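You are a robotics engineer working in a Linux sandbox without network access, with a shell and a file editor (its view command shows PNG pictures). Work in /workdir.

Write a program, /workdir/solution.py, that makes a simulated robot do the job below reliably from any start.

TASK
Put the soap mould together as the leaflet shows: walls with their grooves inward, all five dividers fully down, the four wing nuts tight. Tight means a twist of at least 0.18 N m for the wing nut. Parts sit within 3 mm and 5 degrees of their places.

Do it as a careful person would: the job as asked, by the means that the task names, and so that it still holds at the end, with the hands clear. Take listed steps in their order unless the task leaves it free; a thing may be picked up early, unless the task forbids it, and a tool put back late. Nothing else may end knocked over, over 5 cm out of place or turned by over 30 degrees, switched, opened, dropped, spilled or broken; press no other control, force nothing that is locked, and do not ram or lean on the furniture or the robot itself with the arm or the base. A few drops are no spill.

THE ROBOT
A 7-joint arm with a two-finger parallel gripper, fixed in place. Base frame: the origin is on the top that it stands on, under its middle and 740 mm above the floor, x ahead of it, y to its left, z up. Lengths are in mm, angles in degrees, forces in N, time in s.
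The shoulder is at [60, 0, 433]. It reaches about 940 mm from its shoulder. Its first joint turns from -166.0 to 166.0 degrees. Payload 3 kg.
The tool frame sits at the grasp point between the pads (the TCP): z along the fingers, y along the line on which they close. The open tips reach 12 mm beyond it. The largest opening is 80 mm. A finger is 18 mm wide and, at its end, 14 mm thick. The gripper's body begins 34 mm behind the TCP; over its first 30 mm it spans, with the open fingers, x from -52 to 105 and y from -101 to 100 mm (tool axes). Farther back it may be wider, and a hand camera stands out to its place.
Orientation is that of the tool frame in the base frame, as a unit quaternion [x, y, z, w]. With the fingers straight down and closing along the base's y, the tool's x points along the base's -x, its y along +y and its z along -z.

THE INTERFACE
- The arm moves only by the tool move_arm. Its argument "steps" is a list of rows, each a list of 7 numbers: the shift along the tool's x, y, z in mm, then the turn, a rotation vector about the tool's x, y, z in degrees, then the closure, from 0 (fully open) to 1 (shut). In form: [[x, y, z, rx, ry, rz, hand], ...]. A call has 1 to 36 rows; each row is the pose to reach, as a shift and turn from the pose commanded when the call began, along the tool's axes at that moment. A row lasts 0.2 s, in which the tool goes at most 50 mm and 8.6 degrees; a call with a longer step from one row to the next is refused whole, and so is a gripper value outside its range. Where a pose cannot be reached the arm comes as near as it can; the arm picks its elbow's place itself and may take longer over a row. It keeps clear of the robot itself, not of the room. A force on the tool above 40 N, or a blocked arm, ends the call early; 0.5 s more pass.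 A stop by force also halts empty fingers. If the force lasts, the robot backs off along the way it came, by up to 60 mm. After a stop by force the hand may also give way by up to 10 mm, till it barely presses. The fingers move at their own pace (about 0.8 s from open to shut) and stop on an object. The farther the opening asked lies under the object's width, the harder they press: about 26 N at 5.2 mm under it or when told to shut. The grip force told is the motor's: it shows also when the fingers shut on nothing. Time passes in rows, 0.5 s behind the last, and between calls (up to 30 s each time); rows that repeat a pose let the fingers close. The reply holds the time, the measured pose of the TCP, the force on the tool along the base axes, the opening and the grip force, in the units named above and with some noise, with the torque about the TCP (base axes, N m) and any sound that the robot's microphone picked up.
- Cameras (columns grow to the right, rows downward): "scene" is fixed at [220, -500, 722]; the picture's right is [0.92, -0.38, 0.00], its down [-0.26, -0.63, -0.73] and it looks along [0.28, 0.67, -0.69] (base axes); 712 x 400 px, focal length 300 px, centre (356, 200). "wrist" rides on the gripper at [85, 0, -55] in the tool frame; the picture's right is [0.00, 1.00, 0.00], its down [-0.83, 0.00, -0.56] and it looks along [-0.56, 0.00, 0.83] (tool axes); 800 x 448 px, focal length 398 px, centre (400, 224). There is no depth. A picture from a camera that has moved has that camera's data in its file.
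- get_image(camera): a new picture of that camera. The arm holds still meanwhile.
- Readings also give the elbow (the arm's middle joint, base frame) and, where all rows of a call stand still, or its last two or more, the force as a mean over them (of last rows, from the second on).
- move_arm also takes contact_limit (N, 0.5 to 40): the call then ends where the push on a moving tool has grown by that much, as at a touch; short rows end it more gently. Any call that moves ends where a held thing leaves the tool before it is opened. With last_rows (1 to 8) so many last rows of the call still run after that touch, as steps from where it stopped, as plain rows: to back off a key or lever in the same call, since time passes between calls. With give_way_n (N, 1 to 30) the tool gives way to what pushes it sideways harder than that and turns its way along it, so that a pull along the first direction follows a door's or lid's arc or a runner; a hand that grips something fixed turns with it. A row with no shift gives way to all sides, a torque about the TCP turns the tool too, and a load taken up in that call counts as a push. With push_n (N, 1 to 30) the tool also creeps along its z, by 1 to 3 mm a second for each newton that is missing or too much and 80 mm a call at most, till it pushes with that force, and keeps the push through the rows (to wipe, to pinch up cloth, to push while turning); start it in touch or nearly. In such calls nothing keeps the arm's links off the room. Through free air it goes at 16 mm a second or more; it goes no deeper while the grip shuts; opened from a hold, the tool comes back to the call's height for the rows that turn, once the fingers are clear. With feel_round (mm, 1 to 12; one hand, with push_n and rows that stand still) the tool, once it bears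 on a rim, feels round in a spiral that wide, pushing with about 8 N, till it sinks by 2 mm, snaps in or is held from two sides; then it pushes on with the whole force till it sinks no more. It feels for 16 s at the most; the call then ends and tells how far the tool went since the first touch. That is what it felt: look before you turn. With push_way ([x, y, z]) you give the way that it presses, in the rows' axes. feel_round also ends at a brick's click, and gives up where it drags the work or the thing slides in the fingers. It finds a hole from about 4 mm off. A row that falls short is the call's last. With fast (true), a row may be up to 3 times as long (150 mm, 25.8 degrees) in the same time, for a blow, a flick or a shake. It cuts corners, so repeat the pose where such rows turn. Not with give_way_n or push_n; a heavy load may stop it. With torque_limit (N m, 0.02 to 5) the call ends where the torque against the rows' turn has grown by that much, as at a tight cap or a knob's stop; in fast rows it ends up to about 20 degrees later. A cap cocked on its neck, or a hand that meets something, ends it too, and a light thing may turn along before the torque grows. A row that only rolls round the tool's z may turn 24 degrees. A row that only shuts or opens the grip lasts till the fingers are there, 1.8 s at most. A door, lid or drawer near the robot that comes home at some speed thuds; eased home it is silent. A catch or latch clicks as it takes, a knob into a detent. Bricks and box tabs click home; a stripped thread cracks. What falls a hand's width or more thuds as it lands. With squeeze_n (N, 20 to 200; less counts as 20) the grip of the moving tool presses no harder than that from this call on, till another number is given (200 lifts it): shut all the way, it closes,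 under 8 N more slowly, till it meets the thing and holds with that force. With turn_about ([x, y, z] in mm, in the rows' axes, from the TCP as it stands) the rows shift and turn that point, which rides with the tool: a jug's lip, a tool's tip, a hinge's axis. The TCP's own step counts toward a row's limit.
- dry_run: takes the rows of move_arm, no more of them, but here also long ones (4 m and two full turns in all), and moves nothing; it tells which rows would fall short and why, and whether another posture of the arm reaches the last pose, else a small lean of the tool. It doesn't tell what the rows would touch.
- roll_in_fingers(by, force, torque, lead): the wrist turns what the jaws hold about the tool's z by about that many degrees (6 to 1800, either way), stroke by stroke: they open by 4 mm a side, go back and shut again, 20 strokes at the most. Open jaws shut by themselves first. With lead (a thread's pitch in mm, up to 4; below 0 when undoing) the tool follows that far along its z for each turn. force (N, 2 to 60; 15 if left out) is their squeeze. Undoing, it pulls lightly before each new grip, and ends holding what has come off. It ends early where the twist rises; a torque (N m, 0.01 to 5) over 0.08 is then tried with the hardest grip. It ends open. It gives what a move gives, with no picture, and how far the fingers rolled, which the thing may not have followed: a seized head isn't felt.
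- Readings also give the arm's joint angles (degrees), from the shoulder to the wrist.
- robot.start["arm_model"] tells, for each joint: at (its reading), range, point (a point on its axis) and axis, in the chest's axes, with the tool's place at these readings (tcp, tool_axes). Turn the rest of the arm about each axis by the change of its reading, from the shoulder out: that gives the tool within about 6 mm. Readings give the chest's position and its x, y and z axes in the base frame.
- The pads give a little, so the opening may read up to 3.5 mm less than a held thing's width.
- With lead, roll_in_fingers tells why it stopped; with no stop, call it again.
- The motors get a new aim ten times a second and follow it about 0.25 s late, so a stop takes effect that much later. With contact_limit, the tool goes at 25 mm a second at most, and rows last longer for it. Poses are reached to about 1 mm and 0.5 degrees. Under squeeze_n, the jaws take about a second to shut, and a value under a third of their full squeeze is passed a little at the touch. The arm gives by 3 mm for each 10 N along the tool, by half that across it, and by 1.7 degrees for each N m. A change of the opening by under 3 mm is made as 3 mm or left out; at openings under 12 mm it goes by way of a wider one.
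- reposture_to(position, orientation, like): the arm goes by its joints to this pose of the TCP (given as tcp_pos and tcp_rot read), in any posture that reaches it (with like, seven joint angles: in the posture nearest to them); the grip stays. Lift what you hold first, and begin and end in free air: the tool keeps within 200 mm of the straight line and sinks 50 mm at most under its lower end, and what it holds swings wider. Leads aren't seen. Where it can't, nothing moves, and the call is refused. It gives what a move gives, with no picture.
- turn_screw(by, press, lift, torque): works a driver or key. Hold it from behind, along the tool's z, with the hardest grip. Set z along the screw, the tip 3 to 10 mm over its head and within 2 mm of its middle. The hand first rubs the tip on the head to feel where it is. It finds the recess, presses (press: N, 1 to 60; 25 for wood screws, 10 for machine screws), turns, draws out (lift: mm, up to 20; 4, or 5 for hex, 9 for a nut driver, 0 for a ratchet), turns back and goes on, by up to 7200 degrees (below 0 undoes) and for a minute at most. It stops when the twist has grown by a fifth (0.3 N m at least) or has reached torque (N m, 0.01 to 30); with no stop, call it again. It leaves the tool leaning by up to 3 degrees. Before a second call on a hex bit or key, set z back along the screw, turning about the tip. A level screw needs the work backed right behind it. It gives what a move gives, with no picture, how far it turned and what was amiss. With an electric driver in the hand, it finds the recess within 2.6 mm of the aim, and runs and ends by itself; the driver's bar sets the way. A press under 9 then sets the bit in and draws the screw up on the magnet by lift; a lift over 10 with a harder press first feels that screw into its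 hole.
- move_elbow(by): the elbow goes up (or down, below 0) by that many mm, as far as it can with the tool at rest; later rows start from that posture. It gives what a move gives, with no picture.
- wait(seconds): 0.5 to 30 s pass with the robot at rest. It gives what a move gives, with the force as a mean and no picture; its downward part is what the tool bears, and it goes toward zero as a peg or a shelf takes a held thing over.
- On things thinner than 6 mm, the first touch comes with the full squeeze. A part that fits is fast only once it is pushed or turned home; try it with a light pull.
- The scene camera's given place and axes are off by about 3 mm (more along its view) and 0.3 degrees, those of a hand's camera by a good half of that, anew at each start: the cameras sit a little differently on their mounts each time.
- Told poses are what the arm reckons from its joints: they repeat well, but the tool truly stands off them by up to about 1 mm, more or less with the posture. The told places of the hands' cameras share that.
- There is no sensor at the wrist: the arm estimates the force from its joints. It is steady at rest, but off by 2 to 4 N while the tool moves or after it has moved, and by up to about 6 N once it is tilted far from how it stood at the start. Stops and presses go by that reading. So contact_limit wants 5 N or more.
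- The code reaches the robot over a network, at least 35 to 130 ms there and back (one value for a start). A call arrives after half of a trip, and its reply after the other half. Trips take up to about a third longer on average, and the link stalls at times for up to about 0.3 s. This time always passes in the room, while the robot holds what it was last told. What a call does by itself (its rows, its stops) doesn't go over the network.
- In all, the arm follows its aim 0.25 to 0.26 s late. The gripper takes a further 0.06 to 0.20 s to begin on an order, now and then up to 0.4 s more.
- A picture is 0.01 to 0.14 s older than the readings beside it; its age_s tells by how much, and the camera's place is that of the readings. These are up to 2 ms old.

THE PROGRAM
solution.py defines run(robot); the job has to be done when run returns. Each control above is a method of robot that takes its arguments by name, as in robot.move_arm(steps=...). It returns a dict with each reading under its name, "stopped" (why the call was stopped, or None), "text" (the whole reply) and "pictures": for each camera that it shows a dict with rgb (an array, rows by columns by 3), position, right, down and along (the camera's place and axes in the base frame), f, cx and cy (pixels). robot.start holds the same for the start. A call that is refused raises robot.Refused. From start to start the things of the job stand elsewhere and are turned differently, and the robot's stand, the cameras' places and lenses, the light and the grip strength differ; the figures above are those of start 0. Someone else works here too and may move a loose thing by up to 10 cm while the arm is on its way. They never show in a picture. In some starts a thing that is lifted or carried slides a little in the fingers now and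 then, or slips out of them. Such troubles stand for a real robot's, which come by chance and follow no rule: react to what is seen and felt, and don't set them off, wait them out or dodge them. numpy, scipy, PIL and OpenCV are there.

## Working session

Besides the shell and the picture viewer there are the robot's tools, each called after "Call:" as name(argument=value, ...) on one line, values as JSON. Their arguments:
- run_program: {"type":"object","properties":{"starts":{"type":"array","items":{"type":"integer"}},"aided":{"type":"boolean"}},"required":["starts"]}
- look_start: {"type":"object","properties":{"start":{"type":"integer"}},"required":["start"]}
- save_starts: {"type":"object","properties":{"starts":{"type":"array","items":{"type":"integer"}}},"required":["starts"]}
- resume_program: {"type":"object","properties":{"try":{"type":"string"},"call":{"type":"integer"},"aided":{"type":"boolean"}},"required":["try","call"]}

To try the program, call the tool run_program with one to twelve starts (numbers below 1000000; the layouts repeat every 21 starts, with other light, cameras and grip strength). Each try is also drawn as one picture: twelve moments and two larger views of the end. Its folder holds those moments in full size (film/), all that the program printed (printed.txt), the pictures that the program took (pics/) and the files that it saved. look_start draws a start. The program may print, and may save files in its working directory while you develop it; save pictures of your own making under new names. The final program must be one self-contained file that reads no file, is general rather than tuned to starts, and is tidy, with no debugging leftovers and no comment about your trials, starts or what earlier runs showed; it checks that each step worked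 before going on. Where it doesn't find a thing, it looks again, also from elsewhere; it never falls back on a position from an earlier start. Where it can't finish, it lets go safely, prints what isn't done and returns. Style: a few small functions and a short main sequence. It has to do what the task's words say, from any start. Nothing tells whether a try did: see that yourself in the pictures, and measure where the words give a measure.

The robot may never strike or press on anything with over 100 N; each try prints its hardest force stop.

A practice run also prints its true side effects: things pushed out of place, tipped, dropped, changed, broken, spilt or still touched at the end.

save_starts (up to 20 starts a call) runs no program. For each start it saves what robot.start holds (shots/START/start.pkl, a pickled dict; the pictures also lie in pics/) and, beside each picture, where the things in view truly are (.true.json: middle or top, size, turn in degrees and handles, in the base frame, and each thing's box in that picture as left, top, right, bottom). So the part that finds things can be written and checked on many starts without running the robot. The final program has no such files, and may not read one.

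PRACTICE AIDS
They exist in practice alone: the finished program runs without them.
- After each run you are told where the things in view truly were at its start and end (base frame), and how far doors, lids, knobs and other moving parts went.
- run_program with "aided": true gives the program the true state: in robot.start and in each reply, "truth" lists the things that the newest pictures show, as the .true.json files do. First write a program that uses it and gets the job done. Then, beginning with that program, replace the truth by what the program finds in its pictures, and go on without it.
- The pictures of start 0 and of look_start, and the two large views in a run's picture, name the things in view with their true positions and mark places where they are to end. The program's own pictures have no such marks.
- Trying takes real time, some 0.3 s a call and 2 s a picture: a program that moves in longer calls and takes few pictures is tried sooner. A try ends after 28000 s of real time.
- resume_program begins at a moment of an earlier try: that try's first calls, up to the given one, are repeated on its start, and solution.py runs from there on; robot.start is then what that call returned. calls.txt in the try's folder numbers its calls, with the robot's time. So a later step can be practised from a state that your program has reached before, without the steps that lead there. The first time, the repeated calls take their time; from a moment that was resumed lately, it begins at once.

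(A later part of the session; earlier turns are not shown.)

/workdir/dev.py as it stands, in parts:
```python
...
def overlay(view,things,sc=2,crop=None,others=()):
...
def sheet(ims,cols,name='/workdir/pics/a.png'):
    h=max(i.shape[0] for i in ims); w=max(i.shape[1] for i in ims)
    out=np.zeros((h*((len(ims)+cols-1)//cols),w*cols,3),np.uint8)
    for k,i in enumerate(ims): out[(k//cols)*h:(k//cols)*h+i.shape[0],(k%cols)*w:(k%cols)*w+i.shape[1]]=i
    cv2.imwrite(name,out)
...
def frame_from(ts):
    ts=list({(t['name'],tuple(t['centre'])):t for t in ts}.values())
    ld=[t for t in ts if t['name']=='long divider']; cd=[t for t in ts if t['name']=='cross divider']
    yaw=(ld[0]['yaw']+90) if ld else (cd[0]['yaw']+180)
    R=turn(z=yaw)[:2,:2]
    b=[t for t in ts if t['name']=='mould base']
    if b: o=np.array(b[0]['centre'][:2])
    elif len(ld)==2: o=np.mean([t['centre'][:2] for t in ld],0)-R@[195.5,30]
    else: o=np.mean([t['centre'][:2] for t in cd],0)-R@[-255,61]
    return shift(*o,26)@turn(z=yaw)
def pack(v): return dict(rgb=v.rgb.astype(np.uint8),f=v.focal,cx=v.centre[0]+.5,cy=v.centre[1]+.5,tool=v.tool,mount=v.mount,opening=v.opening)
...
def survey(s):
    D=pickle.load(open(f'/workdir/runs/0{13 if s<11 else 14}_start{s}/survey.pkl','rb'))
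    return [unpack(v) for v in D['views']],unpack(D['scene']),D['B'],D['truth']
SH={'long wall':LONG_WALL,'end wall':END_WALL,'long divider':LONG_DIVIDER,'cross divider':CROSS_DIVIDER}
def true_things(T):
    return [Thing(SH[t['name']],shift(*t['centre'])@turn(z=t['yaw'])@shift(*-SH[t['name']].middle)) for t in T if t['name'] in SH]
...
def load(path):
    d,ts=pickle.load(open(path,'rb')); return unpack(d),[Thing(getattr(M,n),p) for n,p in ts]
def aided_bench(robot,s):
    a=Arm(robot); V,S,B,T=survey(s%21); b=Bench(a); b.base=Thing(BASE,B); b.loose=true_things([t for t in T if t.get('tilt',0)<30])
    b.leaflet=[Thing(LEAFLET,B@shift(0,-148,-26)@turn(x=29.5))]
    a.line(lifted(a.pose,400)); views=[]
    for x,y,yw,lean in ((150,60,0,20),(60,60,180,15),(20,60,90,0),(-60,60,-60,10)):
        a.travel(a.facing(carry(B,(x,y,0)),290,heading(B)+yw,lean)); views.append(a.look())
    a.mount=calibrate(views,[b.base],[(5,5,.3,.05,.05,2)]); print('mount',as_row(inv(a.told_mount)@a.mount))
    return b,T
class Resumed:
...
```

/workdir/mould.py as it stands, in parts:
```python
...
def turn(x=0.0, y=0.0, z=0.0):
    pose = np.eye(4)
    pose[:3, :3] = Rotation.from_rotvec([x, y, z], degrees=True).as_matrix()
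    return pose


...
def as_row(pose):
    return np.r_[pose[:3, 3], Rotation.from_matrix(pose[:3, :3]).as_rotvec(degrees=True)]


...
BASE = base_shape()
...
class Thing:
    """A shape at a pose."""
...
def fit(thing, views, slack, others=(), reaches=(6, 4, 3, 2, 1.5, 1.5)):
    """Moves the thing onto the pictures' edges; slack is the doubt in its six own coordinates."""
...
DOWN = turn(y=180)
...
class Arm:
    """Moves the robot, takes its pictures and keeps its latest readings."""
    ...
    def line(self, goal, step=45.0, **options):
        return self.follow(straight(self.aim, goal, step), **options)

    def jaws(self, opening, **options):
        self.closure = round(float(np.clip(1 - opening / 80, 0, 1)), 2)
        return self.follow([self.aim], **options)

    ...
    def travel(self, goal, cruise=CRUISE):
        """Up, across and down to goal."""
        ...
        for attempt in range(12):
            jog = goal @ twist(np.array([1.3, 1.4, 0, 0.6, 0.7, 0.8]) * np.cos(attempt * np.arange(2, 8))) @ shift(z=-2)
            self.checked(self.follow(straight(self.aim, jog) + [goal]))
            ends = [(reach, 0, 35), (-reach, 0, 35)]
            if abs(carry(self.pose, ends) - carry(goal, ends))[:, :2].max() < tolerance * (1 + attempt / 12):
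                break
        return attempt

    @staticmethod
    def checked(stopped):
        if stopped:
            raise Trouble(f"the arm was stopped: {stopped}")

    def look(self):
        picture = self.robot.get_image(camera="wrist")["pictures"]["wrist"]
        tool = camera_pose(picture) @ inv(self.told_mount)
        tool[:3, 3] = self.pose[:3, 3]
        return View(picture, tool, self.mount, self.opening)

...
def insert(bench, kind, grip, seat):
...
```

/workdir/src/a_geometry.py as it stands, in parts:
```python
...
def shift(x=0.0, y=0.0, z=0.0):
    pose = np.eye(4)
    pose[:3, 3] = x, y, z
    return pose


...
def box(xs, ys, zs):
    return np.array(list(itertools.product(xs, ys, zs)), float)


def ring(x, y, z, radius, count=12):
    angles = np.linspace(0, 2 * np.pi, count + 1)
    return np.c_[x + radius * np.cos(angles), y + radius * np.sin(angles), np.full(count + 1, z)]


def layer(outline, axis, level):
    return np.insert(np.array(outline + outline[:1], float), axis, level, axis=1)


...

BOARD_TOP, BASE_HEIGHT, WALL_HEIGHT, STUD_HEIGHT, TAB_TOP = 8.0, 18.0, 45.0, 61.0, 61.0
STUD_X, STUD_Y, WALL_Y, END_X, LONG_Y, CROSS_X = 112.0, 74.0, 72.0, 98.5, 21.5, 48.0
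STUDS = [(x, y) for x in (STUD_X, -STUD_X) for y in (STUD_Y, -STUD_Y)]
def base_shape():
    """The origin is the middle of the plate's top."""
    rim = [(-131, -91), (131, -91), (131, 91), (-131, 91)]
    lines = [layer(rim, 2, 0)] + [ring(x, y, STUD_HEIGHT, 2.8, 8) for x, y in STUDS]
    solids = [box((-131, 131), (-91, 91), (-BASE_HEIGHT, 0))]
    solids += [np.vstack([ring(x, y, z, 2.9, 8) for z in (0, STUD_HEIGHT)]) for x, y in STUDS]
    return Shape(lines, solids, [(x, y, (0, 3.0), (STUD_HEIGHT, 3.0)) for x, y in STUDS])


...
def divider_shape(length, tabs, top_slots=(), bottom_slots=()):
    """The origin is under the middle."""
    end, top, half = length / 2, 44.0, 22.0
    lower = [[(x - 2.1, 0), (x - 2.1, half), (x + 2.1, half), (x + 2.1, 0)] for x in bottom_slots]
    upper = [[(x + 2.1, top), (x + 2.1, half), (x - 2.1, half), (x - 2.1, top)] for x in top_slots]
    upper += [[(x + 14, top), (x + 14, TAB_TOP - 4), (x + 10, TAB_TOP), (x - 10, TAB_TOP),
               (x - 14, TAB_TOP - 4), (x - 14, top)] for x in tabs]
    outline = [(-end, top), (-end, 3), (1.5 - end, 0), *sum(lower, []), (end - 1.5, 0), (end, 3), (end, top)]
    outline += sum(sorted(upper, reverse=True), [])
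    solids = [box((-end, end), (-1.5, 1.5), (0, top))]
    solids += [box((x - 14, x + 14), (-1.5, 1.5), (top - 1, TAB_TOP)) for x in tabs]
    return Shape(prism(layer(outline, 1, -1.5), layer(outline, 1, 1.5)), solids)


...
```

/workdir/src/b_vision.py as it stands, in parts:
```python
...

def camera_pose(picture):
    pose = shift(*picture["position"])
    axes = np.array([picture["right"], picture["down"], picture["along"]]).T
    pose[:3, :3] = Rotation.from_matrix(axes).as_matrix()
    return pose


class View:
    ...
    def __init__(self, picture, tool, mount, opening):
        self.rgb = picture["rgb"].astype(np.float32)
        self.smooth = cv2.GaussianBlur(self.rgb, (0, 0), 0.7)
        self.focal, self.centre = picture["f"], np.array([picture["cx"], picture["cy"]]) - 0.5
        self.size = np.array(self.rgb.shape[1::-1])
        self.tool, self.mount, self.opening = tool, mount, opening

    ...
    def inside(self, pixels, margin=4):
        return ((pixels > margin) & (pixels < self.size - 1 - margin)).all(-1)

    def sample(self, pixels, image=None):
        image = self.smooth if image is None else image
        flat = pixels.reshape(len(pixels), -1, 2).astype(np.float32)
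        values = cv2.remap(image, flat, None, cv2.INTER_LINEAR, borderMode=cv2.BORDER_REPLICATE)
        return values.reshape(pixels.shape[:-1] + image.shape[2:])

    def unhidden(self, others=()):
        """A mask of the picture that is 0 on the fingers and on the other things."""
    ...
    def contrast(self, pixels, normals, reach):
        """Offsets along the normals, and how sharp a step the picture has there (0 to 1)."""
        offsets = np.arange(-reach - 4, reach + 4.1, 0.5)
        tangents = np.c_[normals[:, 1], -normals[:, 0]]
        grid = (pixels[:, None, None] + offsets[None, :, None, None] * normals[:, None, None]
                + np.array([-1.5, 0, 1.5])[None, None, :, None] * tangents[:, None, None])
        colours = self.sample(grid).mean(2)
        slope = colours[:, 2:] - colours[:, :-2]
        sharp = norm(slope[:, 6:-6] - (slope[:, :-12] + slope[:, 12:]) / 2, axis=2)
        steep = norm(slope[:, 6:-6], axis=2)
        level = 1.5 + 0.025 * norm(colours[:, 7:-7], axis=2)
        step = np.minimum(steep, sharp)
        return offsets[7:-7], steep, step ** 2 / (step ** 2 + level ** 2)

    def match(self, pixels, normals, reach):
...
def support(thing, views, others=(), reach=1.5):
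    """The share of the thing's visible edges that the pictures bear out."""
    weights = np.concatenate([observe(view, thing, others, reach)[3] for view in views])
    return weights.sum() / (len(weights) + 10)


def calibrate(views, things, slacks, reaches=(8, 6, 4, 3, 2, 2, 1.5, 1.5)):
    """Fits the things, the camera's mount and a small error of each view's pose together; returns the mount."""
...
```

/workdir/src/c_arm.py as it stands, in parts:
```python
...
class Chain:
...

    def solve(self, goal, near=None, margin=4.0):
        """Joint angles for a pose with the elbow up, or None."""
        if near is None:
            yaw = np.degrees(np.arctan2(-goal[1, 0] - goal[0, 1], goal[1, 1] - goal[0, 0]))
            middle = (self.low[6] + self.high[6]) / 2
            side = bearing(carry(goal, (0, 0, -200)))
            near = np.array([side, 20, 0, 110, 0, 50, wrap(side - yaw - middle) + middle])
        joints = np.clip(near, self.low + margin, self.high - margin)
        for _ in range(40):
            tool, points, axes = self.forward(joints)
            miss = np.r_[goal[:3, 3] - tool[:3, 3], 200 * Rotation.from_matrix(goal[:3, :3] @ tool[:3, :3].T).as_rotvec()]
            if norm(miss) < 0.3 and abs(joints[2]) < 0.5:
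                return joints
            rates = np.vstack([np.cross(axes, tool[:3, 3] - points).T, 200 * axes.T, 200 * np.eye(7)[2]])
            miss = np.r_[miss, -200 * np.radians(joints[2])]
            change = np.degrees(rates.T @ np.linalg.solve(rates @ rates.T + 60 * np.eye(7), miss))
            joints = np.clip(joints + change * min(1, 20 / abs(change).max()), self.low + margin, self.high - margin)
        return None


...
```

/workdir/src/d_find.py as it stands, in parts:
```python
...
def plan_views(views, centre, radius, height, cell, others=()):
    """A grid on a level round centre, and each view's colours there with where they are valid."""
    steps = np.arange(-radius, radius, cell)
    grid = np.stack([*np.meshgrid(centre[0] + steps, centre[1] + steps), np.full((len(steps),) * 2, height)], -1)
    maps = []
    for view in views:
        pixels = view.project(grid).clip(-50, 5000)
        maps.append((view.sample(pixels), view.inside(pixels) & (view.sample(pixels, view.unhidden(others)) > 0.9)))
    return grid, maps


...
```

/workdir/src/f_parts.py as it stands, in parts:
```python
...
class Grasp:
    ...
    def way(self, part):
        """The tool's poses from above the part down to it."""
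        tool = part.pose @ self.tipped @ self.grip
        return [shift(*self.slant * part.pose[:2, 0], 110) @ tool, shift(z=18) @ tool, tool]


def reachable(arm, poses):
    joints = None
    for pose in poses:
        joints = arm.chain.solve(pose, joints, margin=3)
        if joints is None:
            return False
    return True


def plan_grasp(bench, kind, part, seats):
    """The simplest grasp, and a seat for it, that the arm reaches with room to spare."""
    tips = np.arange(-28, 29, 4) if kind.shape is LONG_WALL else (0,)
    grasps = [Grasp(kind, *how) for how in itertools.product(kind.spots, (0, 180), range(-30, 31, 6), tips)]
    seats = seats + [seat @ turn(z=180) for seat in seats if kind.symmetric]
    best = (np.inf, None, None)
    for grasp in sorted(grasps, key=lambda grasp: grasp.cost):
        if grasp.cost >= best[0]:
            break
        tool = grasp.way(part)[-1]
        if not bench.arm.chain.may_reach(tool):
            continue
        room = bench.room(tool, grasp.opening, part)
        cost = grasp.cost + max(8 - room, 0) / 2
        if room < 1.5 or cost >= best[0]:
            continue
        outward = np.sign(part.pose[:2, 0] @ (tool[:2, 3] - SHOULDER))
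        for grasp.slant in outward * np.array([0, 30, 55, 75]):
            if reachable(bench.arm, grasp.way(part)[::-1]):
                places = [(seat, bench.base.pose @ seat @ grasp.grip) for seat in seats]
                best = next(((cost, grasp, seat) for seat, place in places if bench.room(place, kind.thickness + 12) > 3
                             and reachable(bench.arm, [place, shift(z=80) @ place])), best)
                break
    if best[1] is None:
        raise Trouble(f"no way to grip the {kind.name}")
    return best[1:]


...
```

View /workdir/pics/a.png

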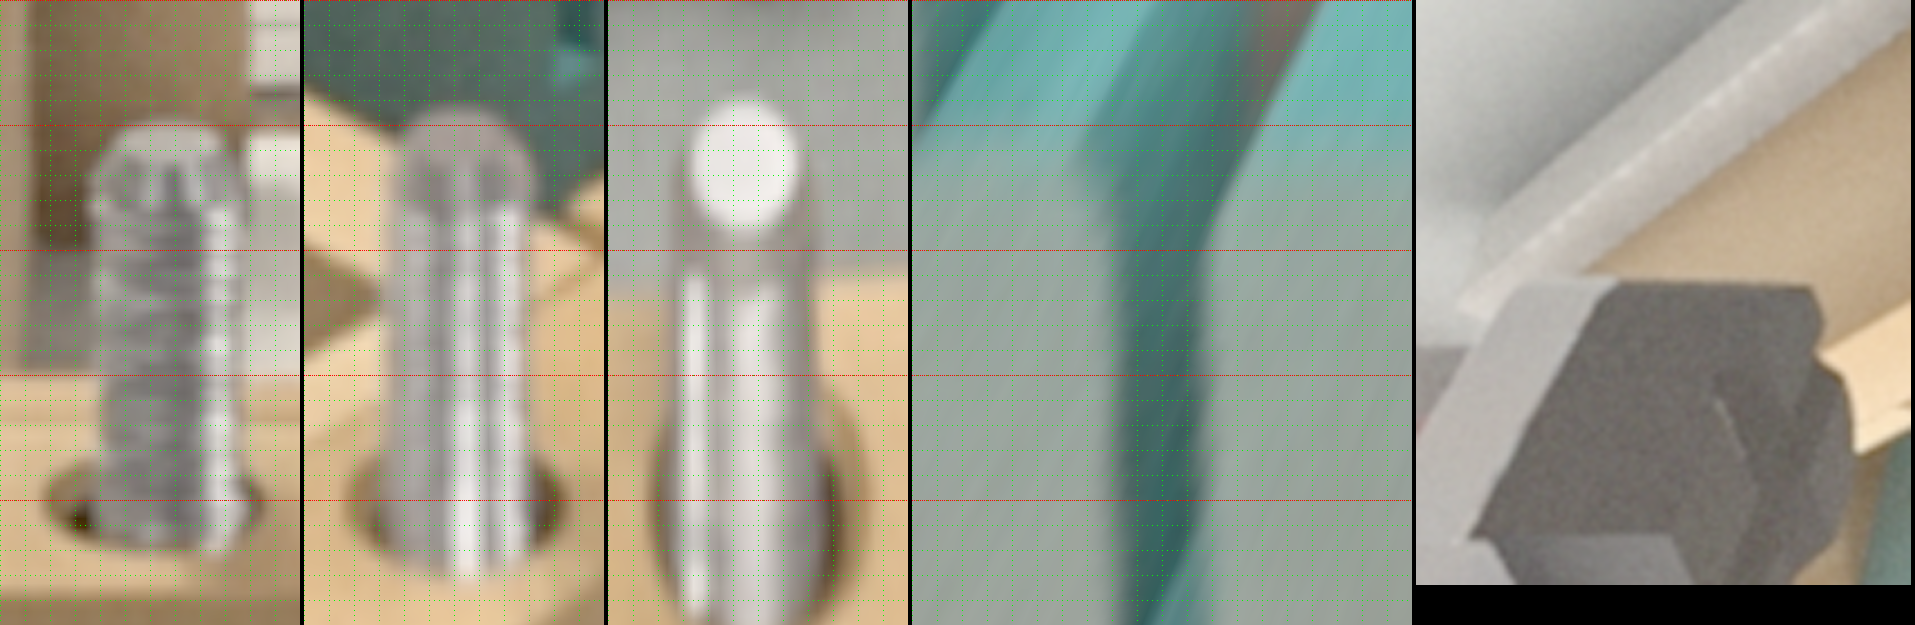

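```bash
cd /workdir && python3 - <<'EOF'
p='src/a_geometry.py'; s=open(p).read()
s=s.replace("8.0, 18.0, 45.0, 61.0, 61.0","8.0, 20.0, 45.0, 59.0, 61.0")
s=s.replace('''"""The origin is the middle of the plate's top."""''','''"""The origin is the middle of the plate's top; its rounded rim shows a little lower."""''')
s=s.replace("[layer(rim, 2, 0)] + [ring(x, y, STUD_HEIGHT, 2.8, 8)","[layer(rim, 2, -1.4)] + [ring(x, y, STUD_HEIGHT, 2.2, 8)")
s=s.replace("(-BASE_HEIGHT, 0))]","(-BASE_HEIGHT, -1.4))]")
s=s.replace("for z in (0, STUD_HEIGHT)]) for x, y in STUDS]","for z in (0, STUD_HEIGHT - 1)]) for x, y in STUDS]")
s=s.replace("(STUD_HEIGHT, 3.0))","(STUD_HEIGHT - 1, 3.0))")
old=s[s.index("    lower = [[(x - 2.1"):s.index("    upper += [[(x + 14")]
s=s.replace(old,"""    slot = [(-3.5, 0), (-2, 3), (-2, 22), (2, 22), (2, 3), (3.5, 0)]
    lower = [[(x + dx, dz) for dx, dz in slot] for x in bottom_slots]
    upper = [[(x - dx, top - dz) for dx, dz in slot] for x in top_slots]
""").replace("end, top, half = length / 2, 44.0, 22.0","end, top = length / 2, 44.0")
s=s.replace("""    solids = [box((-end, end), (-1.5, 1.5), (0, top))]
""","""    lands = [-end] + [x + side * 2 for x in top_slots for side in (-1, 1)] + [end]
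    solids = [box((-end, end), (-1.5, 1.5), (0, top / 2))]
    solids += [box(lands[k:k + 2], (-1.5, 1.5), (top / 2 - 1, top)) for k in range(0, len(lands), 2)]
""")
open(p,'w').write(s)
p='src/c_arm.py'; s=open(p).read()
s=s.replace("near=None, margin=4.0","near=None, margin=3.0")
open(p,'w').write(s)
p='src/f_parts.py'; s=open(p).read()
s=s.replace("arm.chain.solve(pose, joints, margin=3)","arm.chain.solve(pose, joints)").replace("grasp.way(part)[::-1]","grasp.way(part)").replace("[place, shift(z=80) @ place]","[shift(z=80) @ place, place]")
open(p,'w').write(s)
s=open('dev.py').read().replace("shift(*o,26)","shift(*o,28)").replace("D['B'],D['truth']","shift(z=2)@D['B'],D['truth']").replace("-148,-26","-148,-28")
open('dev.py','w').write(s)
EOF
cat > t20.py <<'EOF'
from dev import *
fs=sorted(glob.glob('runs/017_start11/v*_standing.pkl')+glob.glob('runs/017_start11/v*_mould.pkl'))
ims=[]
for f in fs:
    v,ts=load(f); t=ts[-1]; out=[]; p0=t.pose; name=[k for k,x in SH.items() if x is t.shape][0]
    for g in (1,2.2):
        v.smooth=cv2.GaussianBlur((v.rgb/255)**g*255,(0,0),.7); t.pose=p0
        sc=fit(t,[v],(3,0.5,3,.3,3,.5),reaches=(12,8,5,3,2,2)); G=inv(t.pose)@v.tool
        out.append('%.2f x%6.2f z%6.2f p%6.2f'%(sc,G[0,3],G[2,3],np.degrees(np.arcsin(G[2,0]))))
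    print(f[-16:-4],name,' | '.join(out))
    if 'divider' in name:
        v.smooth=cv2.GaussianBlur(v.rgb,(0,0),.7); ims.append(overlay(v,[t],2)[:,660:940])
sheet(ims,6)
EOF
python3 t20.py
```

```text
v02_standing long wall 0.77 x -0.60 z 35.05 p  0.36 | 0.78 x -0.65 z 35.17 p  0.36
11/v03_mould long wall 0.73 x -0.69 z 35.16 p  0.38 | 0.75 x -0.57 z 35.17 p  0.30
11/v05_mould long wall 0.77 x -0.55 z 40.52 p  0.70 | 0.80 x -0.60 z 40.60 p  0.66
v07_standing end wall 0.82 x-14.96 z 36.77 p -0.18 | 0.87 x-15.15 z 37.21 p -0.33
11/v08_mould end wall 0.80 x-15.39 z 37.26 p -0.08 | 0.88 x-15.32 z 37.25 p -0.15
v10_standing end wall 0.82 x  0.02 z 36.29 p 12.00 | 0.80 x  0.09 z 36.99 p 12.06
11/v11_mould end wall 0.77 x  0.10 z 37.25 p 11.95 | 0.84 x  0.12 z 37.09 p 12.06
v13_standing long divider 0.72 x  1.19 z 37.45 p -1.18 | 0.76 x  0.82 z 37.58 p -1.04
11/v14_mould long divider 0.73 x -0.16 z 36.21 p  1.27 | 0.74 x  0.42 z 37.31 p -0.48
v16_standing long divider 0.70 x  0.11 z 37.59 p -0.24 | 0.74 x  0.04 z 37.66 p -0.23
11/v17_mould long divider 0.75 x -0.41 z 37.01 p  0.92 | 0.78 x  0.02 z 37.70 p -0.26
v19_standing cross divider 0.75 x -0.47 z 50.92 p -1.38 | 0.82 x -0.73 z 50.81 p -0.28
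11/v20_mould cross divider 0.66 x -0.73 z 50.82 p -0.43 | 0.83 x -0.79 z 50.88 p -0.32
```

View /workdir/pics/a.png

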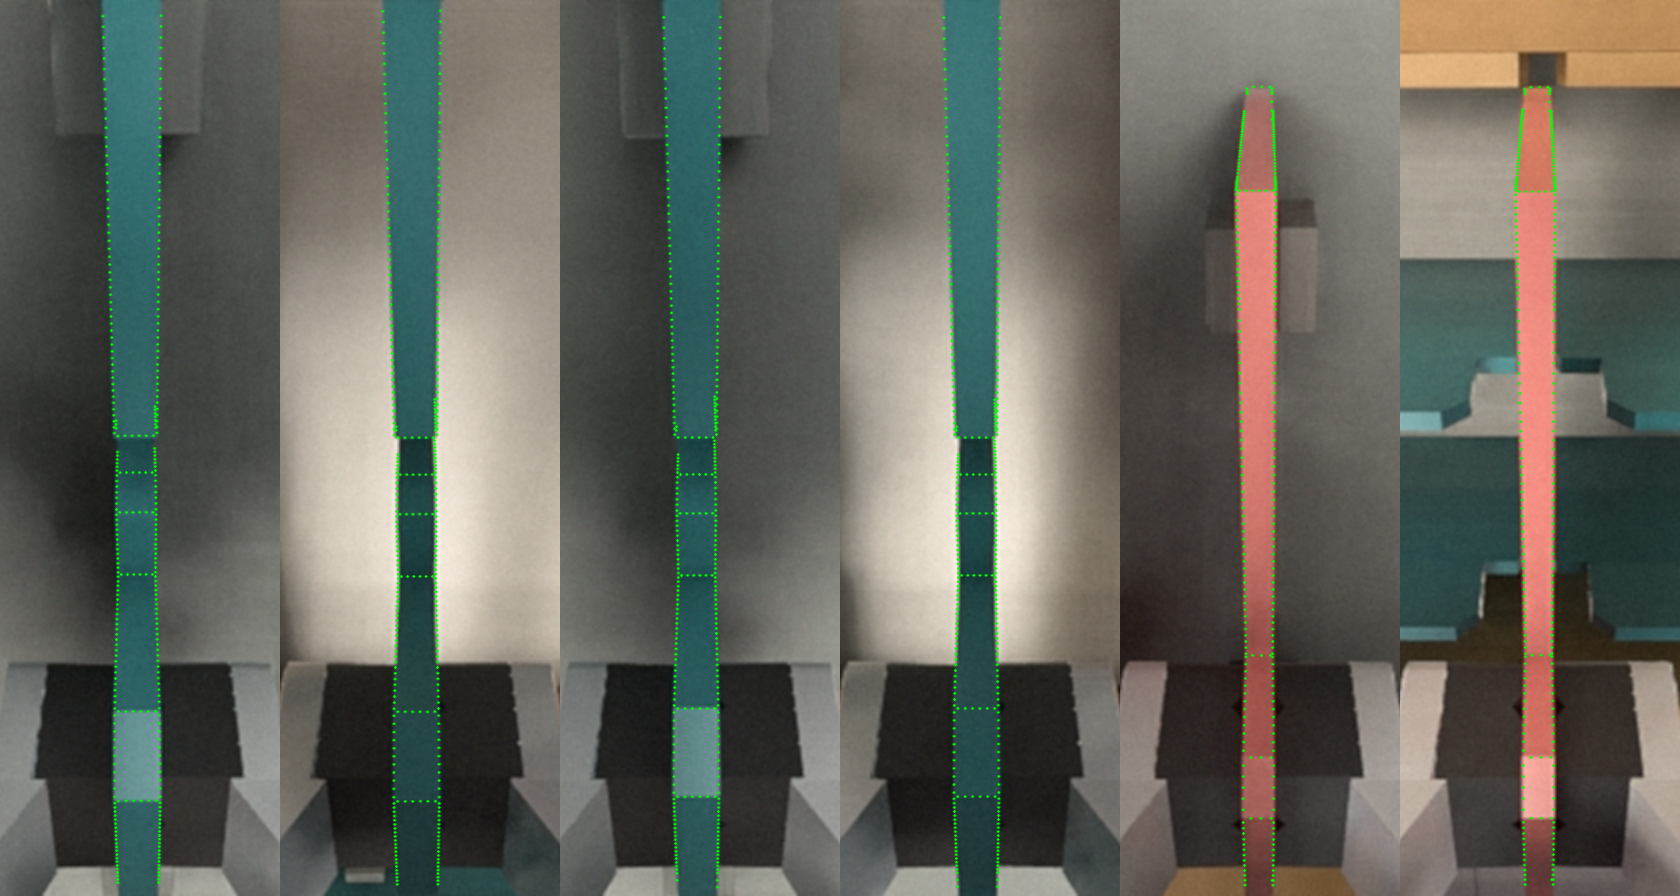

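```bash
cd /workdir && python3 - <<'EOF'
p='src/b_vision.py'; s=open(p).read()
s=s.replace("""        self.smooth = cv2.GaussianBlur(self.rgb, (0, 0), 0.7)
""","""        self.light = cv2.GaussianBlur(self.rgb ** GAMMA, (0, 0), 0.7)
""")
s=s.replace("""def camera_pose(picture):""","""GAMMA = 2.2


def camera_pose(picture):""")
s=s.replace("""    def sample(self, pixels, image=None):
        image = self.smooth if image is None else image
""","""    @staticmethod
    def sample(pixels, image):
""")
s=s.replace("""        colours = self.sample(grid).mean(2)
        slope = colours[:, 2:] - colours[:, :-2]
        sharp = norm(slope[:, 6:-6] - (slope[:, :-12] + slope[:, 12:]) / 2, axis=2)
        steep = norm(slope[:, 6:-6], axis=2)
        level = 1.5 + 0.025 * norm(colours[:, 7:-7], axis=2)
        step = np.minimum(steep, sharp)
        return offsets[7:-7], steep, step ** 2 / (step ** 2 + level ** 2)
""","""        light = self.sample(grid, self.light).mean(2)
        colours = light ** (1 / GAMMA)
        slope = colours[:, 2:] - colours[:, :-2]
        sharp = norm(slope[:, 6:-6] - (slope[:, :-12] + slope[:, 12:]) / 2, axis=2)
        step = np.minimum(norm(slope[:, 6:-6], axis=2), sharp)
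        level = 1.5 + 0.025 * norm(colours[:, 7:-7], axis=2)
        return offsets[7:-7], norm(light[:, 8:-6] - light[:, 6:-8], axis=2), step ** 2 / (step ** 2 + level ** 2)
""")
s=s.replace('"""Offsets along the normals, and how sharp a step the picture has there (0 to 1)."""','"""Offsets along the normals, how steeply the light changes there, and how clear a step that is (0 to 1)."""')
open(p,'w').write(s)
p='src/d_find.py'; s=open(p).read()
s=s.replace("maps.append((view.sample(pixels), view.inside(pixels) & (view.sample(pixels, view.unhidden(others)) > 0.9)))","""valid = view.inside(pixels) & (view.sample(pixels, view.unhidden(others)) > 0.9)
        maps.append((view.sample(pixels, view.light) ** (1 / GAMMA), valid))""")
open(p,'w').write(s)
s=open('t20.py').read().replace("for g in (1,2.2):","for g in (2.2,):").replace("v.smooth=cv2.GaussianBlur((v.rgb/255)**g*255,(0,0),.7); ","")
open('t20.py','w').write(s)
EOF
python3 t20.py; cat > t21.py <<'EOF'
from dev import *
for s in range(21):
    V,S,B,T=survey(s); t0=time.time(); b=Thing(BASE,B.copy()); m0=V[0].mount; O=true_things([t for t in T if t.get('tilt',0)<3])
    m=calibrate(V,[b]+O,[(3,3,.3,.05,.05,1)]+[(2,2,.3,.3,.1,1)]*len(O))
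    print(s,as_row(inv(m0)@m),as_row(inv(B)@b.pose)[[0,1,2,5]],'%.2f'%support(b,V,O),'z',np.array([o.pose[2,3] for o in O]).round(1),'%.1fs'%(time.time()-t0))
EOF
python3 t21.py
```

```text
v02_standing long wall 0.76 x -0.63 z 35.16 p  0.38
11/v03_mould long wall 0.76 x -0.58 z 35.15 p  0.32
11/v05_mould long wall 0.76 x -0.60 z 40.60 p  0.66
v07_standing end wall 0.84 x-15.15 z 37.21 p -0.34
11/v08_mould end wall 0.85 x-15.32 z 37.25 p -0.16
v10_standing end wall 0.82 x  0.09 z 36.97 p 12.10
11/v11_mould end wall 0.80 x  0.12 z 37.12 p 12.05
v13_standing long divider 0.75 x  0.78 z 37.56 p -1.00
11/v14_mould long divider 0.76 x  0.34 z 37.10 p -0.17
v16_standing long divider 0.74 x  0.04 z 37.64 p -0.22
11/v17_mould long divider 0.79 x  0.01 z 37.65 p -0.20
v19_standing cross divider 0.80 x -0.71 z 50.82 p -0.39
11/v20_mould cross divider 0.78 x -0.78 z 50.87 p -0.30
0 [ 1.49 -0.7   2.09 -0.01 -0.13 -0.27] [-0.3  -0.63  0.25 -0.03] 0.80 z [8.5 8.5 8.5 8.4 8.3 8.5 8.5 8.4] 1.7s
1 [-0.97  1.89 -1.45 -0.05 -0.03  0.12] [ 0.34 -0.97  0.19 -0.06] 0.79 z [8.7 8.3 8.5 8.3 8.3 8.3 9.  8.1 8.3] 2.3s
2 [-2.2   1.08  0.7   0.15  0.12 -0.03] [-0.19 -0.75  0.35 -0.01] 0.84 z [8.4 8.4 8.4 8.4 8.4 8.5 8.5 8.4] 1.6s
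3 [-1.6   0.04 -0.52 -0.05 -0.02  0.22] [-0.38 -2.02  0.31 -0.  ] 0.82 z [8.6 8.5 8.6 8.2 8.3 8.6 8.4 8.4] 2.1s
4 [-0.46  0.98 -1.14  0.05  0.12  0.16] [0.17 0.92 0.24 0.13] 0.80 z [8.5 8.5 8.4 8.4 8.3 8.3 8.5 8.5 8.5] 2.7s
5 [ 0.6  -0.58 -2.65 -0.13 -0.07  0.2 ] [-0.36 -0.73  0.27  0.04] 0.78 z [8.6 8.5 8.4 8.5 8.4 8.3 8.6 8.5 8.4] 2.2s
6 [ 0.87  0.56  1.11  0.07 -0.06 -0.02] [-0.29 -0.09  0.25  0.  ] 0.82 z [8.5 8.5 8.4 8.3 8.3 8.3 8.6 8.5 8.5] 2.1s
7 [-0.5   2.    3.01  0.09 -0.   -0.06] [-0.15  0.11  0.05 -0.02] 0.80 z [8.5 8.4 8.4 8.2 8.3 8.4 9.9 8.  8.2] 2.0s
8 [ 0.14 -1.66 -0.45  0.07 -0.17  0.19] [ 0.17 -0.44  0.3   0.01] 0.82 z [8.6 8.4 8.3 8.3 8.5 8.4 8.5 8.5 8.4] 2.2s
9 [ 2.17  0.22  1.86  0.19 -0.04 -0.29] [0.04 0.08 0.15 0.01] 0.83 z [8.8 8.5 8.4 8.4 8.4 8.4 8.5 8.4 8.4] 2.2s
10 [ 1.71  1.13  0.96 -0.06 -0.23 -0.08] [0.05 0.53 0.25 0.05] 0.81 z [8.7 8.3 8.7 8.2 8.6 8.5 8.4 8.5 8.3] 2.2s
11 [ 0.73 -0.38  0.01  0.02 -0.13  0.21] [ 0.01 -0.4   0.24  0.04] 0.81 z [8.5 8.4 8.5 8.4 8.4 8.4 8.5 8.4 8.3] 2.1s
12 [-2.5  -1.96  0.53  0.16  0.08  0.02] [0.02 0.32 0.26 0.05] 0.83 z [8.5 8.4 8.6 8.2 8.4 8.4 8.4 8.5 8.4] 2.2s
13 [-1.21  1.32  3.88  0.13 -0.04  0.07] [0.22 0.09 0.15 0.04] 0.84 z [8.6 8.3 8.5 8.3 8.4 8.4 9.4 8.1 8.3] 2.2s
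14 [-1.1  -1.47 -0.67  0.12 -0.16  0.04] [ 0.35 -0.87  0.3  -0.02] 0.79 z [8.5 8.5 8.3 8.5 8.2 8.2 8.6 8.6 8.5] 2.2s
15 [ 2.04 -1.38 -1.5   0.02  0.07 -0.15] [0.5  0.49 0.18 0.12] 0.81 z [8.4 8.6 8.1 8.6 8.6 8.4 8.4 8.4] 2.1s
16 [-1.03 -1.53  1.21 -0.01  0.04 -0.08] [ 0.13 -0.55  0.26 -0.01] 0.84 z [8.5 8.4 8.6 8.3 8.5 8.3 8.5 8.5 8.3] 2.7s
17 [ 0.22  1.7   1.97  0.03 -0.04 -0.19] [ 0.36 -0.14  0.27 -0.  ] 0.82 z [8.8 8.3 8.6 8.3 8.5 8.5 8.4 8.4 8.3] 2.1s
18 [ 1.49  0.14 -3.8   0.07  0.01 -0.08] [-0.11 -0.75  0.3  -0.01] 0.81 z [8.6 8.5 8.4 8.4 8.4 8.3 8.4 8.4 8.4] 2.2s
19 [ 0.57 -0.3   2.16 -0.09  0.01  0.  ] [-0.04 -0.3   0.48  0.1 ] 0.81 z [8.4 8.5 8.5 8.5 8.5 8.5 8.4 8.2] 1.9s
20 [-1.05 -2.15 -2.07  0.05 -0.09  0.36] [ 0.14 -0.18  0.32  0.  ] 0.83 z [8.7 8.3 8.5 8.3 8.4 8.4 8.4 8.4 8.4] 2.2s
```

```bash
cd /workdir && cat > solution.py <<'EOF'
import sys; sys.path.insert(0,'/workdir')
from dev import *
def run(robot):
    a=Arm(Resumed(robot,11)); a.jaws(40)
    for lean in (0,20,-20,-40):
        R=turn(z=180)@DOWN@turn(y=lean); P=shift(700,330,35)@R
        a.travel(P); out=[]
        for k in range(2):
            st=a.line(shift(z=-20)@P@shift(),step=3,contact_limit=5); z=a.pose[2,3]
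            zs=[]
            for d in (1,2,3):
                a.line(shift(z=z-d-35)@P); zs.append((round(a.pose[2,3]-8,1),a.force[2]))
            out.append((bool(st),round(z-8,1),zs)); a.line(P)
        print(lean,np.round(R[:3,0],2),out)
        if lean==0:
            a.jaws(80); cv2.imwrite('open.png',a.look().rgb[...,::-1]); a.jaws(40)
EOF
```

```text
(no output)
```

Call:
resume_program(try="017_start11", call=164)

```text
start 11: the program crashed; ended at 298 s after 45 calls; force stops 0; side effects: none; picture: runs/020_start11/film.png
truly, at the start (base frame, mm): long wall middle [825.0, 225.0, 31.0], turned -90.0 degrees; end wall middle [245.0, 163.0, 31.0], turned -180.0 degrees; long wall middle [770.0, 225.0, 31.0], turned -90.0 degrees; end wall middle [245.0, 115.0, 31.0], turned -180.0 degrees; long divider middle [718.0, 225.0, 39.0], turned -90.0 degrees; long divider middle [673.0, 225.0, 39.0], turned -90.0 degrees; cross divider middle [245.0, 211.0, 39.0], turned 180.0 degrees; cross divider middle [245.0, 256.0, 39.0], turned -180.0 degrees; cross divider middle [245.0, 301.0, 39.0], turned -180.0 degrees; wing nut middle [422.0, 358.0, 14.0], turned -96.0 degrees; wing nut middle [479.0, 379.0, 14.0], turned 109.0 degrees; wing nut middle [608.0, 354.0, 13.0], turned 1.0 degrees; wing nut middle [298.0, 402.0, 13.0], turned -123.0 degrees; soap mould board middle [500.0, 250.0, 10.0], turned -180.0 degrees; mould base middle [500.0, 195.0, 48.0], turned 180.0 degrees; leaflet middle [542.0, -54.0, 133.0], turned -174.0 degrees
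truly, at the end (base frame, mm): long wall middle [501.0, 268.0, 51.0], turned -180.0 degrees; end wall middle [600.0, 196.0, 51.0], turned 90.0 degrees; long wall middle [501.0, 124.0, 51.0], turned 0.0 degrees; end wall middle [402.0, 196.0, 51.0], turned -90.0 degrees; long divider middle [502.0, 218.0, 59.0], turned 0.0 degrees; long divider middle [501.0, 175.0, 59.0], turned 0.0 degrees; cross divider middle [501.0, 196.0, 59.0], turned 90.0 degrees; cross divider middle [245.0, 256.0, 39.0], turned 180.0 degrees; cross divider middle [245.0, 301.0, 39.0], turned 180.0 degrees; wing nut middle [422.0, 359.0, 14.0], turned -96.0 degrees; wing nut middle [479.0, 378.0, 14.0], turned 109.0 degrees; wing nut middle [608.0, 354.0, 13.0], turned 1.0 degrees; wing nut middle [298.0, 402.0, 13.0], turned -123.0 degrees; soap mould board middle [500.0, 250.0, 10.0], turned 180.0 degrees; mould base middle [500.0, 195.0, 48.0], turned -180.0 degrees; leaflet middle [542.0, -54.0, 133.0], turned -174.0 degrees
0 [ 1. -0. -0.] [(True, np.float64(12.0), [(np.float64(12.2), np.float64(4.2)), (np.float64(12.1), np.float64(5.1)), (np.float64(12.1), np.float64(9.1))]), (True, np.float64(12.1), [(np.float64(12.1), np.float64(4.4)), (np.float64(12.1), np.float64(6.5)), (np.float64(12.1), np.float64(9.5))])]
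[ WARN:0@23.148] global loadsave.cpp:1063 imwrite_ Unsupported depth image for selected encoder is fallbacked to CV_8U.
20 [ 0.94 -0.    0.34] [(True, np.float64(21.0), [(np.float64(20.9), np.float64(3.5)), (np.float64(20.8), np.float64(6.2)), (np.float64(20.7), np.float64(8.4))]), (True, np.float64(21.3), [(np.float64(20.8), np.float64(2.6)), (np.float64(20.8), np.float64(5.1)), (np.float64(20.6), np.float64(6.9))])]
-20 [ 0.94 -0.   -0.34] [(False, np.float64(27.5), [(np.float64(27.6), np.float64(0.1)), (np.float64(26.2), np.float64(0.2)), (np.float64(26.3), np.float64(0.2))]), (False, np.float64(18.8), [(np.float64(18.9), np.float64(0.5)), (np.float64(18.9), np.float64(0.5)), (np.float64(19.3), np.float64(1.9))])]
Traceback (most recent call last):
  File "solution.py", line 7, in run
    a.travel(P); out=[]
    ~~~~~~~~^^^
  File "/workdir/mould.py", line 557, in travel
    poses, joints = self.arc(lifted(goal, cruise))
                    ~~~~~~~~^^^^^^^^^^^^^^^^^^^^^^
  File "/workdir/mould.py", line 539, in arc
    raise Trouble("a pose is out of reach")
mould.Trouble: a pose is out of reach
```

```bash
cd /workdir && cat > solution.py <<'EOF'
import sys; sys.path.insert(0,'/workdir')
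from dev import *
def run(robot):
    a=Arm(Resumed(robot,11)); a.jaws(10)
    for lean in (0,20,40,50,-20,-30,-35):
        R=turn(z=180)@DOWN@turn(y=lean); P=shift(545,400,35)@R
        a.travel(P); st=a.line(shift(z=-20)@P,step=3,contact_limit=5); z=a.pose[2,3]
        a.line(shift(z=z-2-35)@P); print(lean,R[2,0].round(2),bool(st),'%.1f %.1f model %.1f'%(z-8,a.pose[2,3]-8,12*np.cos(np.radians(lean))+9*np.sin(np.radians(abs(lean)))),a.force,a.reply['torque']); a.line(P)
EOF
python3 - <<'EOF'
import cv2,numpy as np
im=cv2.imread('/workdir/runs/020_start11/open.png'); im=((im/255)**.5*255).astype(np.uint8)
cv2.imwrite('/workdir/pics/a.png',np.hstack([cv2.resize(im[320:448,x:x+130],None,fx=6,fy=6,interpolation=cv2.INTER_CUBIC) for x in (140,530)]))
EOF
```

```text
(no output)
```

Call:
resume_program(try="017_start11", call=164)

```text
start 11: the program ran to its end; ended at 312 s after 49 calls; force stops 0; side effects: none; picture: runs/021_start11/film.png
truly, at the start (base frame, mm): long wall middle [825.0, 225.0, 31.0], turned -90.0 degrees; end wall middle [245.0, 163.0, 31.0], turned -180.0 degrees; long wall middle [770.0, 225.0, 31.0], turned -90.0 degrees; end wall middle [245.0, 115.0, 31.0], turned -180.0 degrees; long divider middle [718.0, 225.0, 39.0], turned -90.0 degrees; long divider middle [673.0, 225.0, 39.0], turned -90.0 degrees; cross divider middle [245.0, 211.0, 39.0], turned 180.0 degrees; cross divider middle [245.0, 256.0, 39.0], turned -180.0 degrees; cross divider middle [245.0, 301.0, 39.0], turned -180.0 degrees; wing nut middle [422.0, 358.0, 14.0], turned -96.0 degrees; wing nut middle [479.0, 379.0, 14.0], turned 109.0 degrees; wing nut middle [608.0, 354.0, 13.0], turned 1.0 degrees; wing nut middle [298.0, 402.0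, 13.0], turned -123.0 degrees; soap mould board middle [500.0, 250.0, 10.0], turned -180.0 degrees; mould base middle [500.0, 195.0, 48.0], turned 180.0 degrees; leaflet middle [542.0, -54.0, 133.0], turned -174.0 degrees
truly, at the end (base frame, mm): long wall middle [501.0, 268.0, 51.0], turned -180.0 degrees; end wall middle [600.0, 196.0, 51.0], turned 90.0 degrees; long wall middle [501.0, 124.0, 51.0], turned 0.0 degrees; end wall middle [402.0, 196.0, 51.0], turned -90.0 degrees; long divider middle [502.0, 218.0, 59.0], turned 0.0 degrees; long divider middle [501.0, 175.0, 59.0], turned 0.0 degrees; cross divider middle [501.0, 196.0, 59.0], turned 90.0 degrees; cross divider middle [245.0, 256.0, 39.0], turned 180.0 degrees; cross divider middle [245.0, 301.0, 39.0], turned 180.0 degrees; wing nut middle [422.0, 359.0, 14.0], turned -96.0 degrees; wing nut middle [479.0, 379.0, 14.0], turned 110.0 degrees; wing nut middle [608.0, 354.0, 13.0], turned 1.0 degrees; wing nut middle [298.0, 403.0, 13.0], turned -123.0 degrees; soap mould board middle [500.0, 250.0, 10.0], turned 180.0 degrees; mould base middle [500.0, 195.0, 48.0], turned -180.0 degrees; leaflet middle [542.0, -54.0, 133.0], turned -174.0 degrees
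0 -0.0 True 12.2 12.2 model 12.0 [0.7 0.2 4.8] [-0.03, 0.11, 0.16]
20 0.34 True 14.4 14.5 model 14.4 [-1.3 -2.2  4.6] [0.15, 0.09, 0.29]
40 0.64 True 14.9 14.8 model 15.0 [-1.6 -4.2  6.5] [0.15, 0.42, 0.38]
50 0.77 True 16.4 15.5 model 14.6 [-0.3 -1.7  4.5] [0.03, 0.52, 0.42]
-20 -0.34 True 14.4 14.4 model 14.4 [0.  0.2 5.4] [-0.14, -0.07, 0.25]
-30 -0.5 True 15.0 15.0 model 14.9 [-3.2 -0.7  8.7] [-0.04, -0.04, 0.14]
-35 -0.57 True 14.9 14.9 model 15.0 [-2.6 -2.4  8.6] [0.0, -0.07, 0.12]
```

View /workdir/pics/a.png

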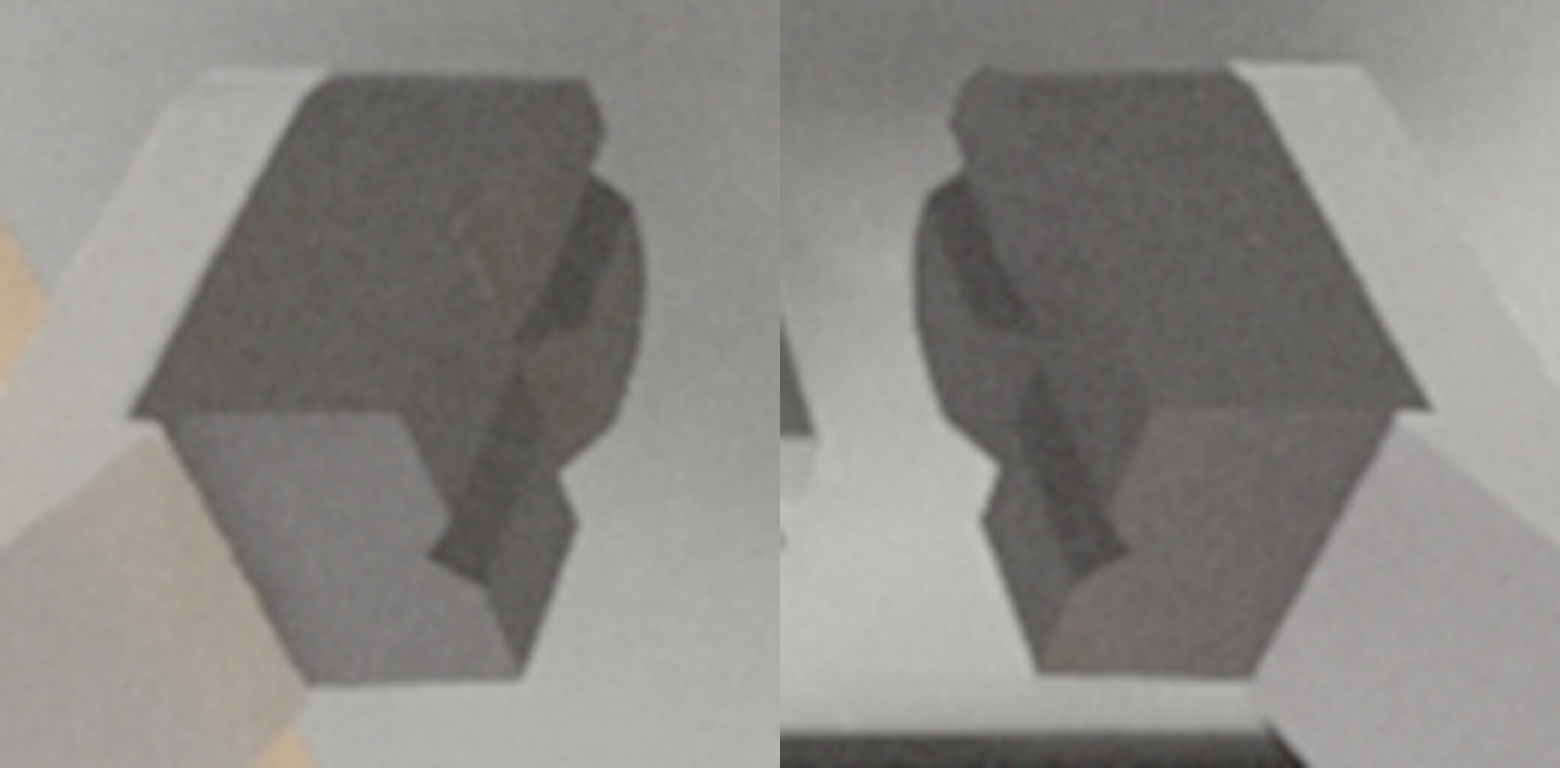

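```bash
cd /workdir && cat > solution.py <<'EOF'
import sys; sys.path.insert(0,'/workdir')
from dev import *
def run(robot):
    a=Arm(Resumed(robot,11)); a.jaws(10)
    for lean in (-40,-45,-50,-55,44,47,55):
        R=turn(z=180-(60 if lean<0 else 0))@DOWN@turn(y=lean); P=shift(545,400,60)@R
        if lean<0: P=shift(385,400,60)@turn(z=180)@DOWN@turn(y=lean)
        else: P=shift(545,400,60)@turn(z=180)@DOWN@turn(y=lean)
        a.travel(P); st=a.line(shift(z=-45)@P,step=3,contact_limit=5); z=a.pose[2,3]
        a.line(shift(z=z-2-60)@P); print(lean,R[2,0].round(2),bool(st),'%.1f %.1f model %.1f'%(z-8,a.pose[2,3]-8,12*np.cos(np.radians(lean))+9*np.sin(np.radians(abs(lean)))),a.force,a.reply['torque']); a.line(P)
EOF
sed -i 's/P=shift(385,400,60)@turn(z=180)@DOWN/P=shift(650,400,60)@turn(z=0)@DOWN/' solution.py
```

```text
(no output)
```

Call:
resume_program(try="017_start11", call=164)

```text
start 11: the program crashed; ended at 262 s after 9 calls; force stops 0; side effects: none; picture: runs/022_start11/film.png
truly, at the start (base frame, mm): long wall middle [825.0, 225.0, 31.0], turned -90.0 degrees; end wall middle [245.0, 163.0, 31.0], turned -180.0 degrees; long wall middle [770.0, 225.0, 31.0], turned -90.0 degrees; end wall middle [245.0, 115.0, 31.0], turned -180.0 degrees; long divider middle [718.0, 225.0, 39.0], turned -90.0 degrees; long divider middle [673.0, 225.0, 39.0], turned -90.0 degrees; cross divider middle [245.0, 211.0, 39.0], turned 180.0 degrees; cross divider middle [245.0, 256.0, 39.0], turned -180.0 degrees; cross divider middle [245.0, 301.0, 39.0], turned -180.0 degrees; wing nut middle [422.0, 358.0, 14.0], turned -96.0 degrees; wing nut middle [479.0, 379.0, 14.0], turned 109.0 degrees; wing nut middle [608.0, 354.0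, 13.0], turned 1.0 degrees; wing nut middle [298.0, 402.0, 13.0], turned -123.0 degrees; soap mould board middle [500.0, 250.0, 10.0], turned -180.0 degrees; mould base middle [500.0, 195.0, 48.0], turned 180.0 degrees; leaflet middle [542.0, -54.0, 133.0], turned -174.0 degrees
truly, at the end (base frame, mm): long wall middle [501.0, 268.0, 51.0], turned -180.0 degrees; end wall middle [600.0, 196.0, 51.0], turned 90.0 degrees; long wall middle [501.0, 124.0, 51.0], turned 0.0 degrees; end wall middle [402.0, 196.0, 51.0], turned -90.0 degrees; long divider middle [501.0, 218.0, 59.0], turned 0.0 degrees; long divider middle [501.0, 175.0, 59.0], turned 0.0 degrees; cross divider middle [501.0, 196.0, 59.0], turned 90.0 degrees; cross divider middle [245.0, 256.0, 39.0], turned 180.0 degrees; cross divider middle [245.0, 301.0, 39.0], turned 180.0 degrees; wing nut middle [422.0, 359.0, 14.0], turned -96.0 degrees; wing nut middle [479.0, 378.0, 14.0], turned 109.0 degrees; wing nut middle [608.0, 354.0, 13.0], turned 1.0 degrees; wing nut middle [298.0, 402.0, 13.0], turned -123.0 degrees; soap mould board middle [500.0, 250.0, 10.0], turned 180.0 degrees; mould base middle [500.0, 195.0, 48.0], turned -180.0 degrees
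-40 -0.64 True 23.1 23.1 model 15.0 [ 0.9 -1.2  5.1] [0.02, 0.68, 0.31]
Traceback (most recent call last):
  File "solution.py", line 9, in run
    a.travel(P); st=a.line(shift(z=-45)@P,step=3,contact_limit=5); z=a.pose[2,3]
    ~~~~~~~~^^^
  File "/workdir/mould.py", line 557, in travel
    poses, joints = self.arc(lifted(goal, cruise))
                    ~~~~~~~~^^^^^^^^^^^^^^^^^^^^^^
  File "/workdir/mould.py", line 539, in arc
    raise Trouble("a pose is out of reach")
mould.Trouble: a pose is out of reach
```

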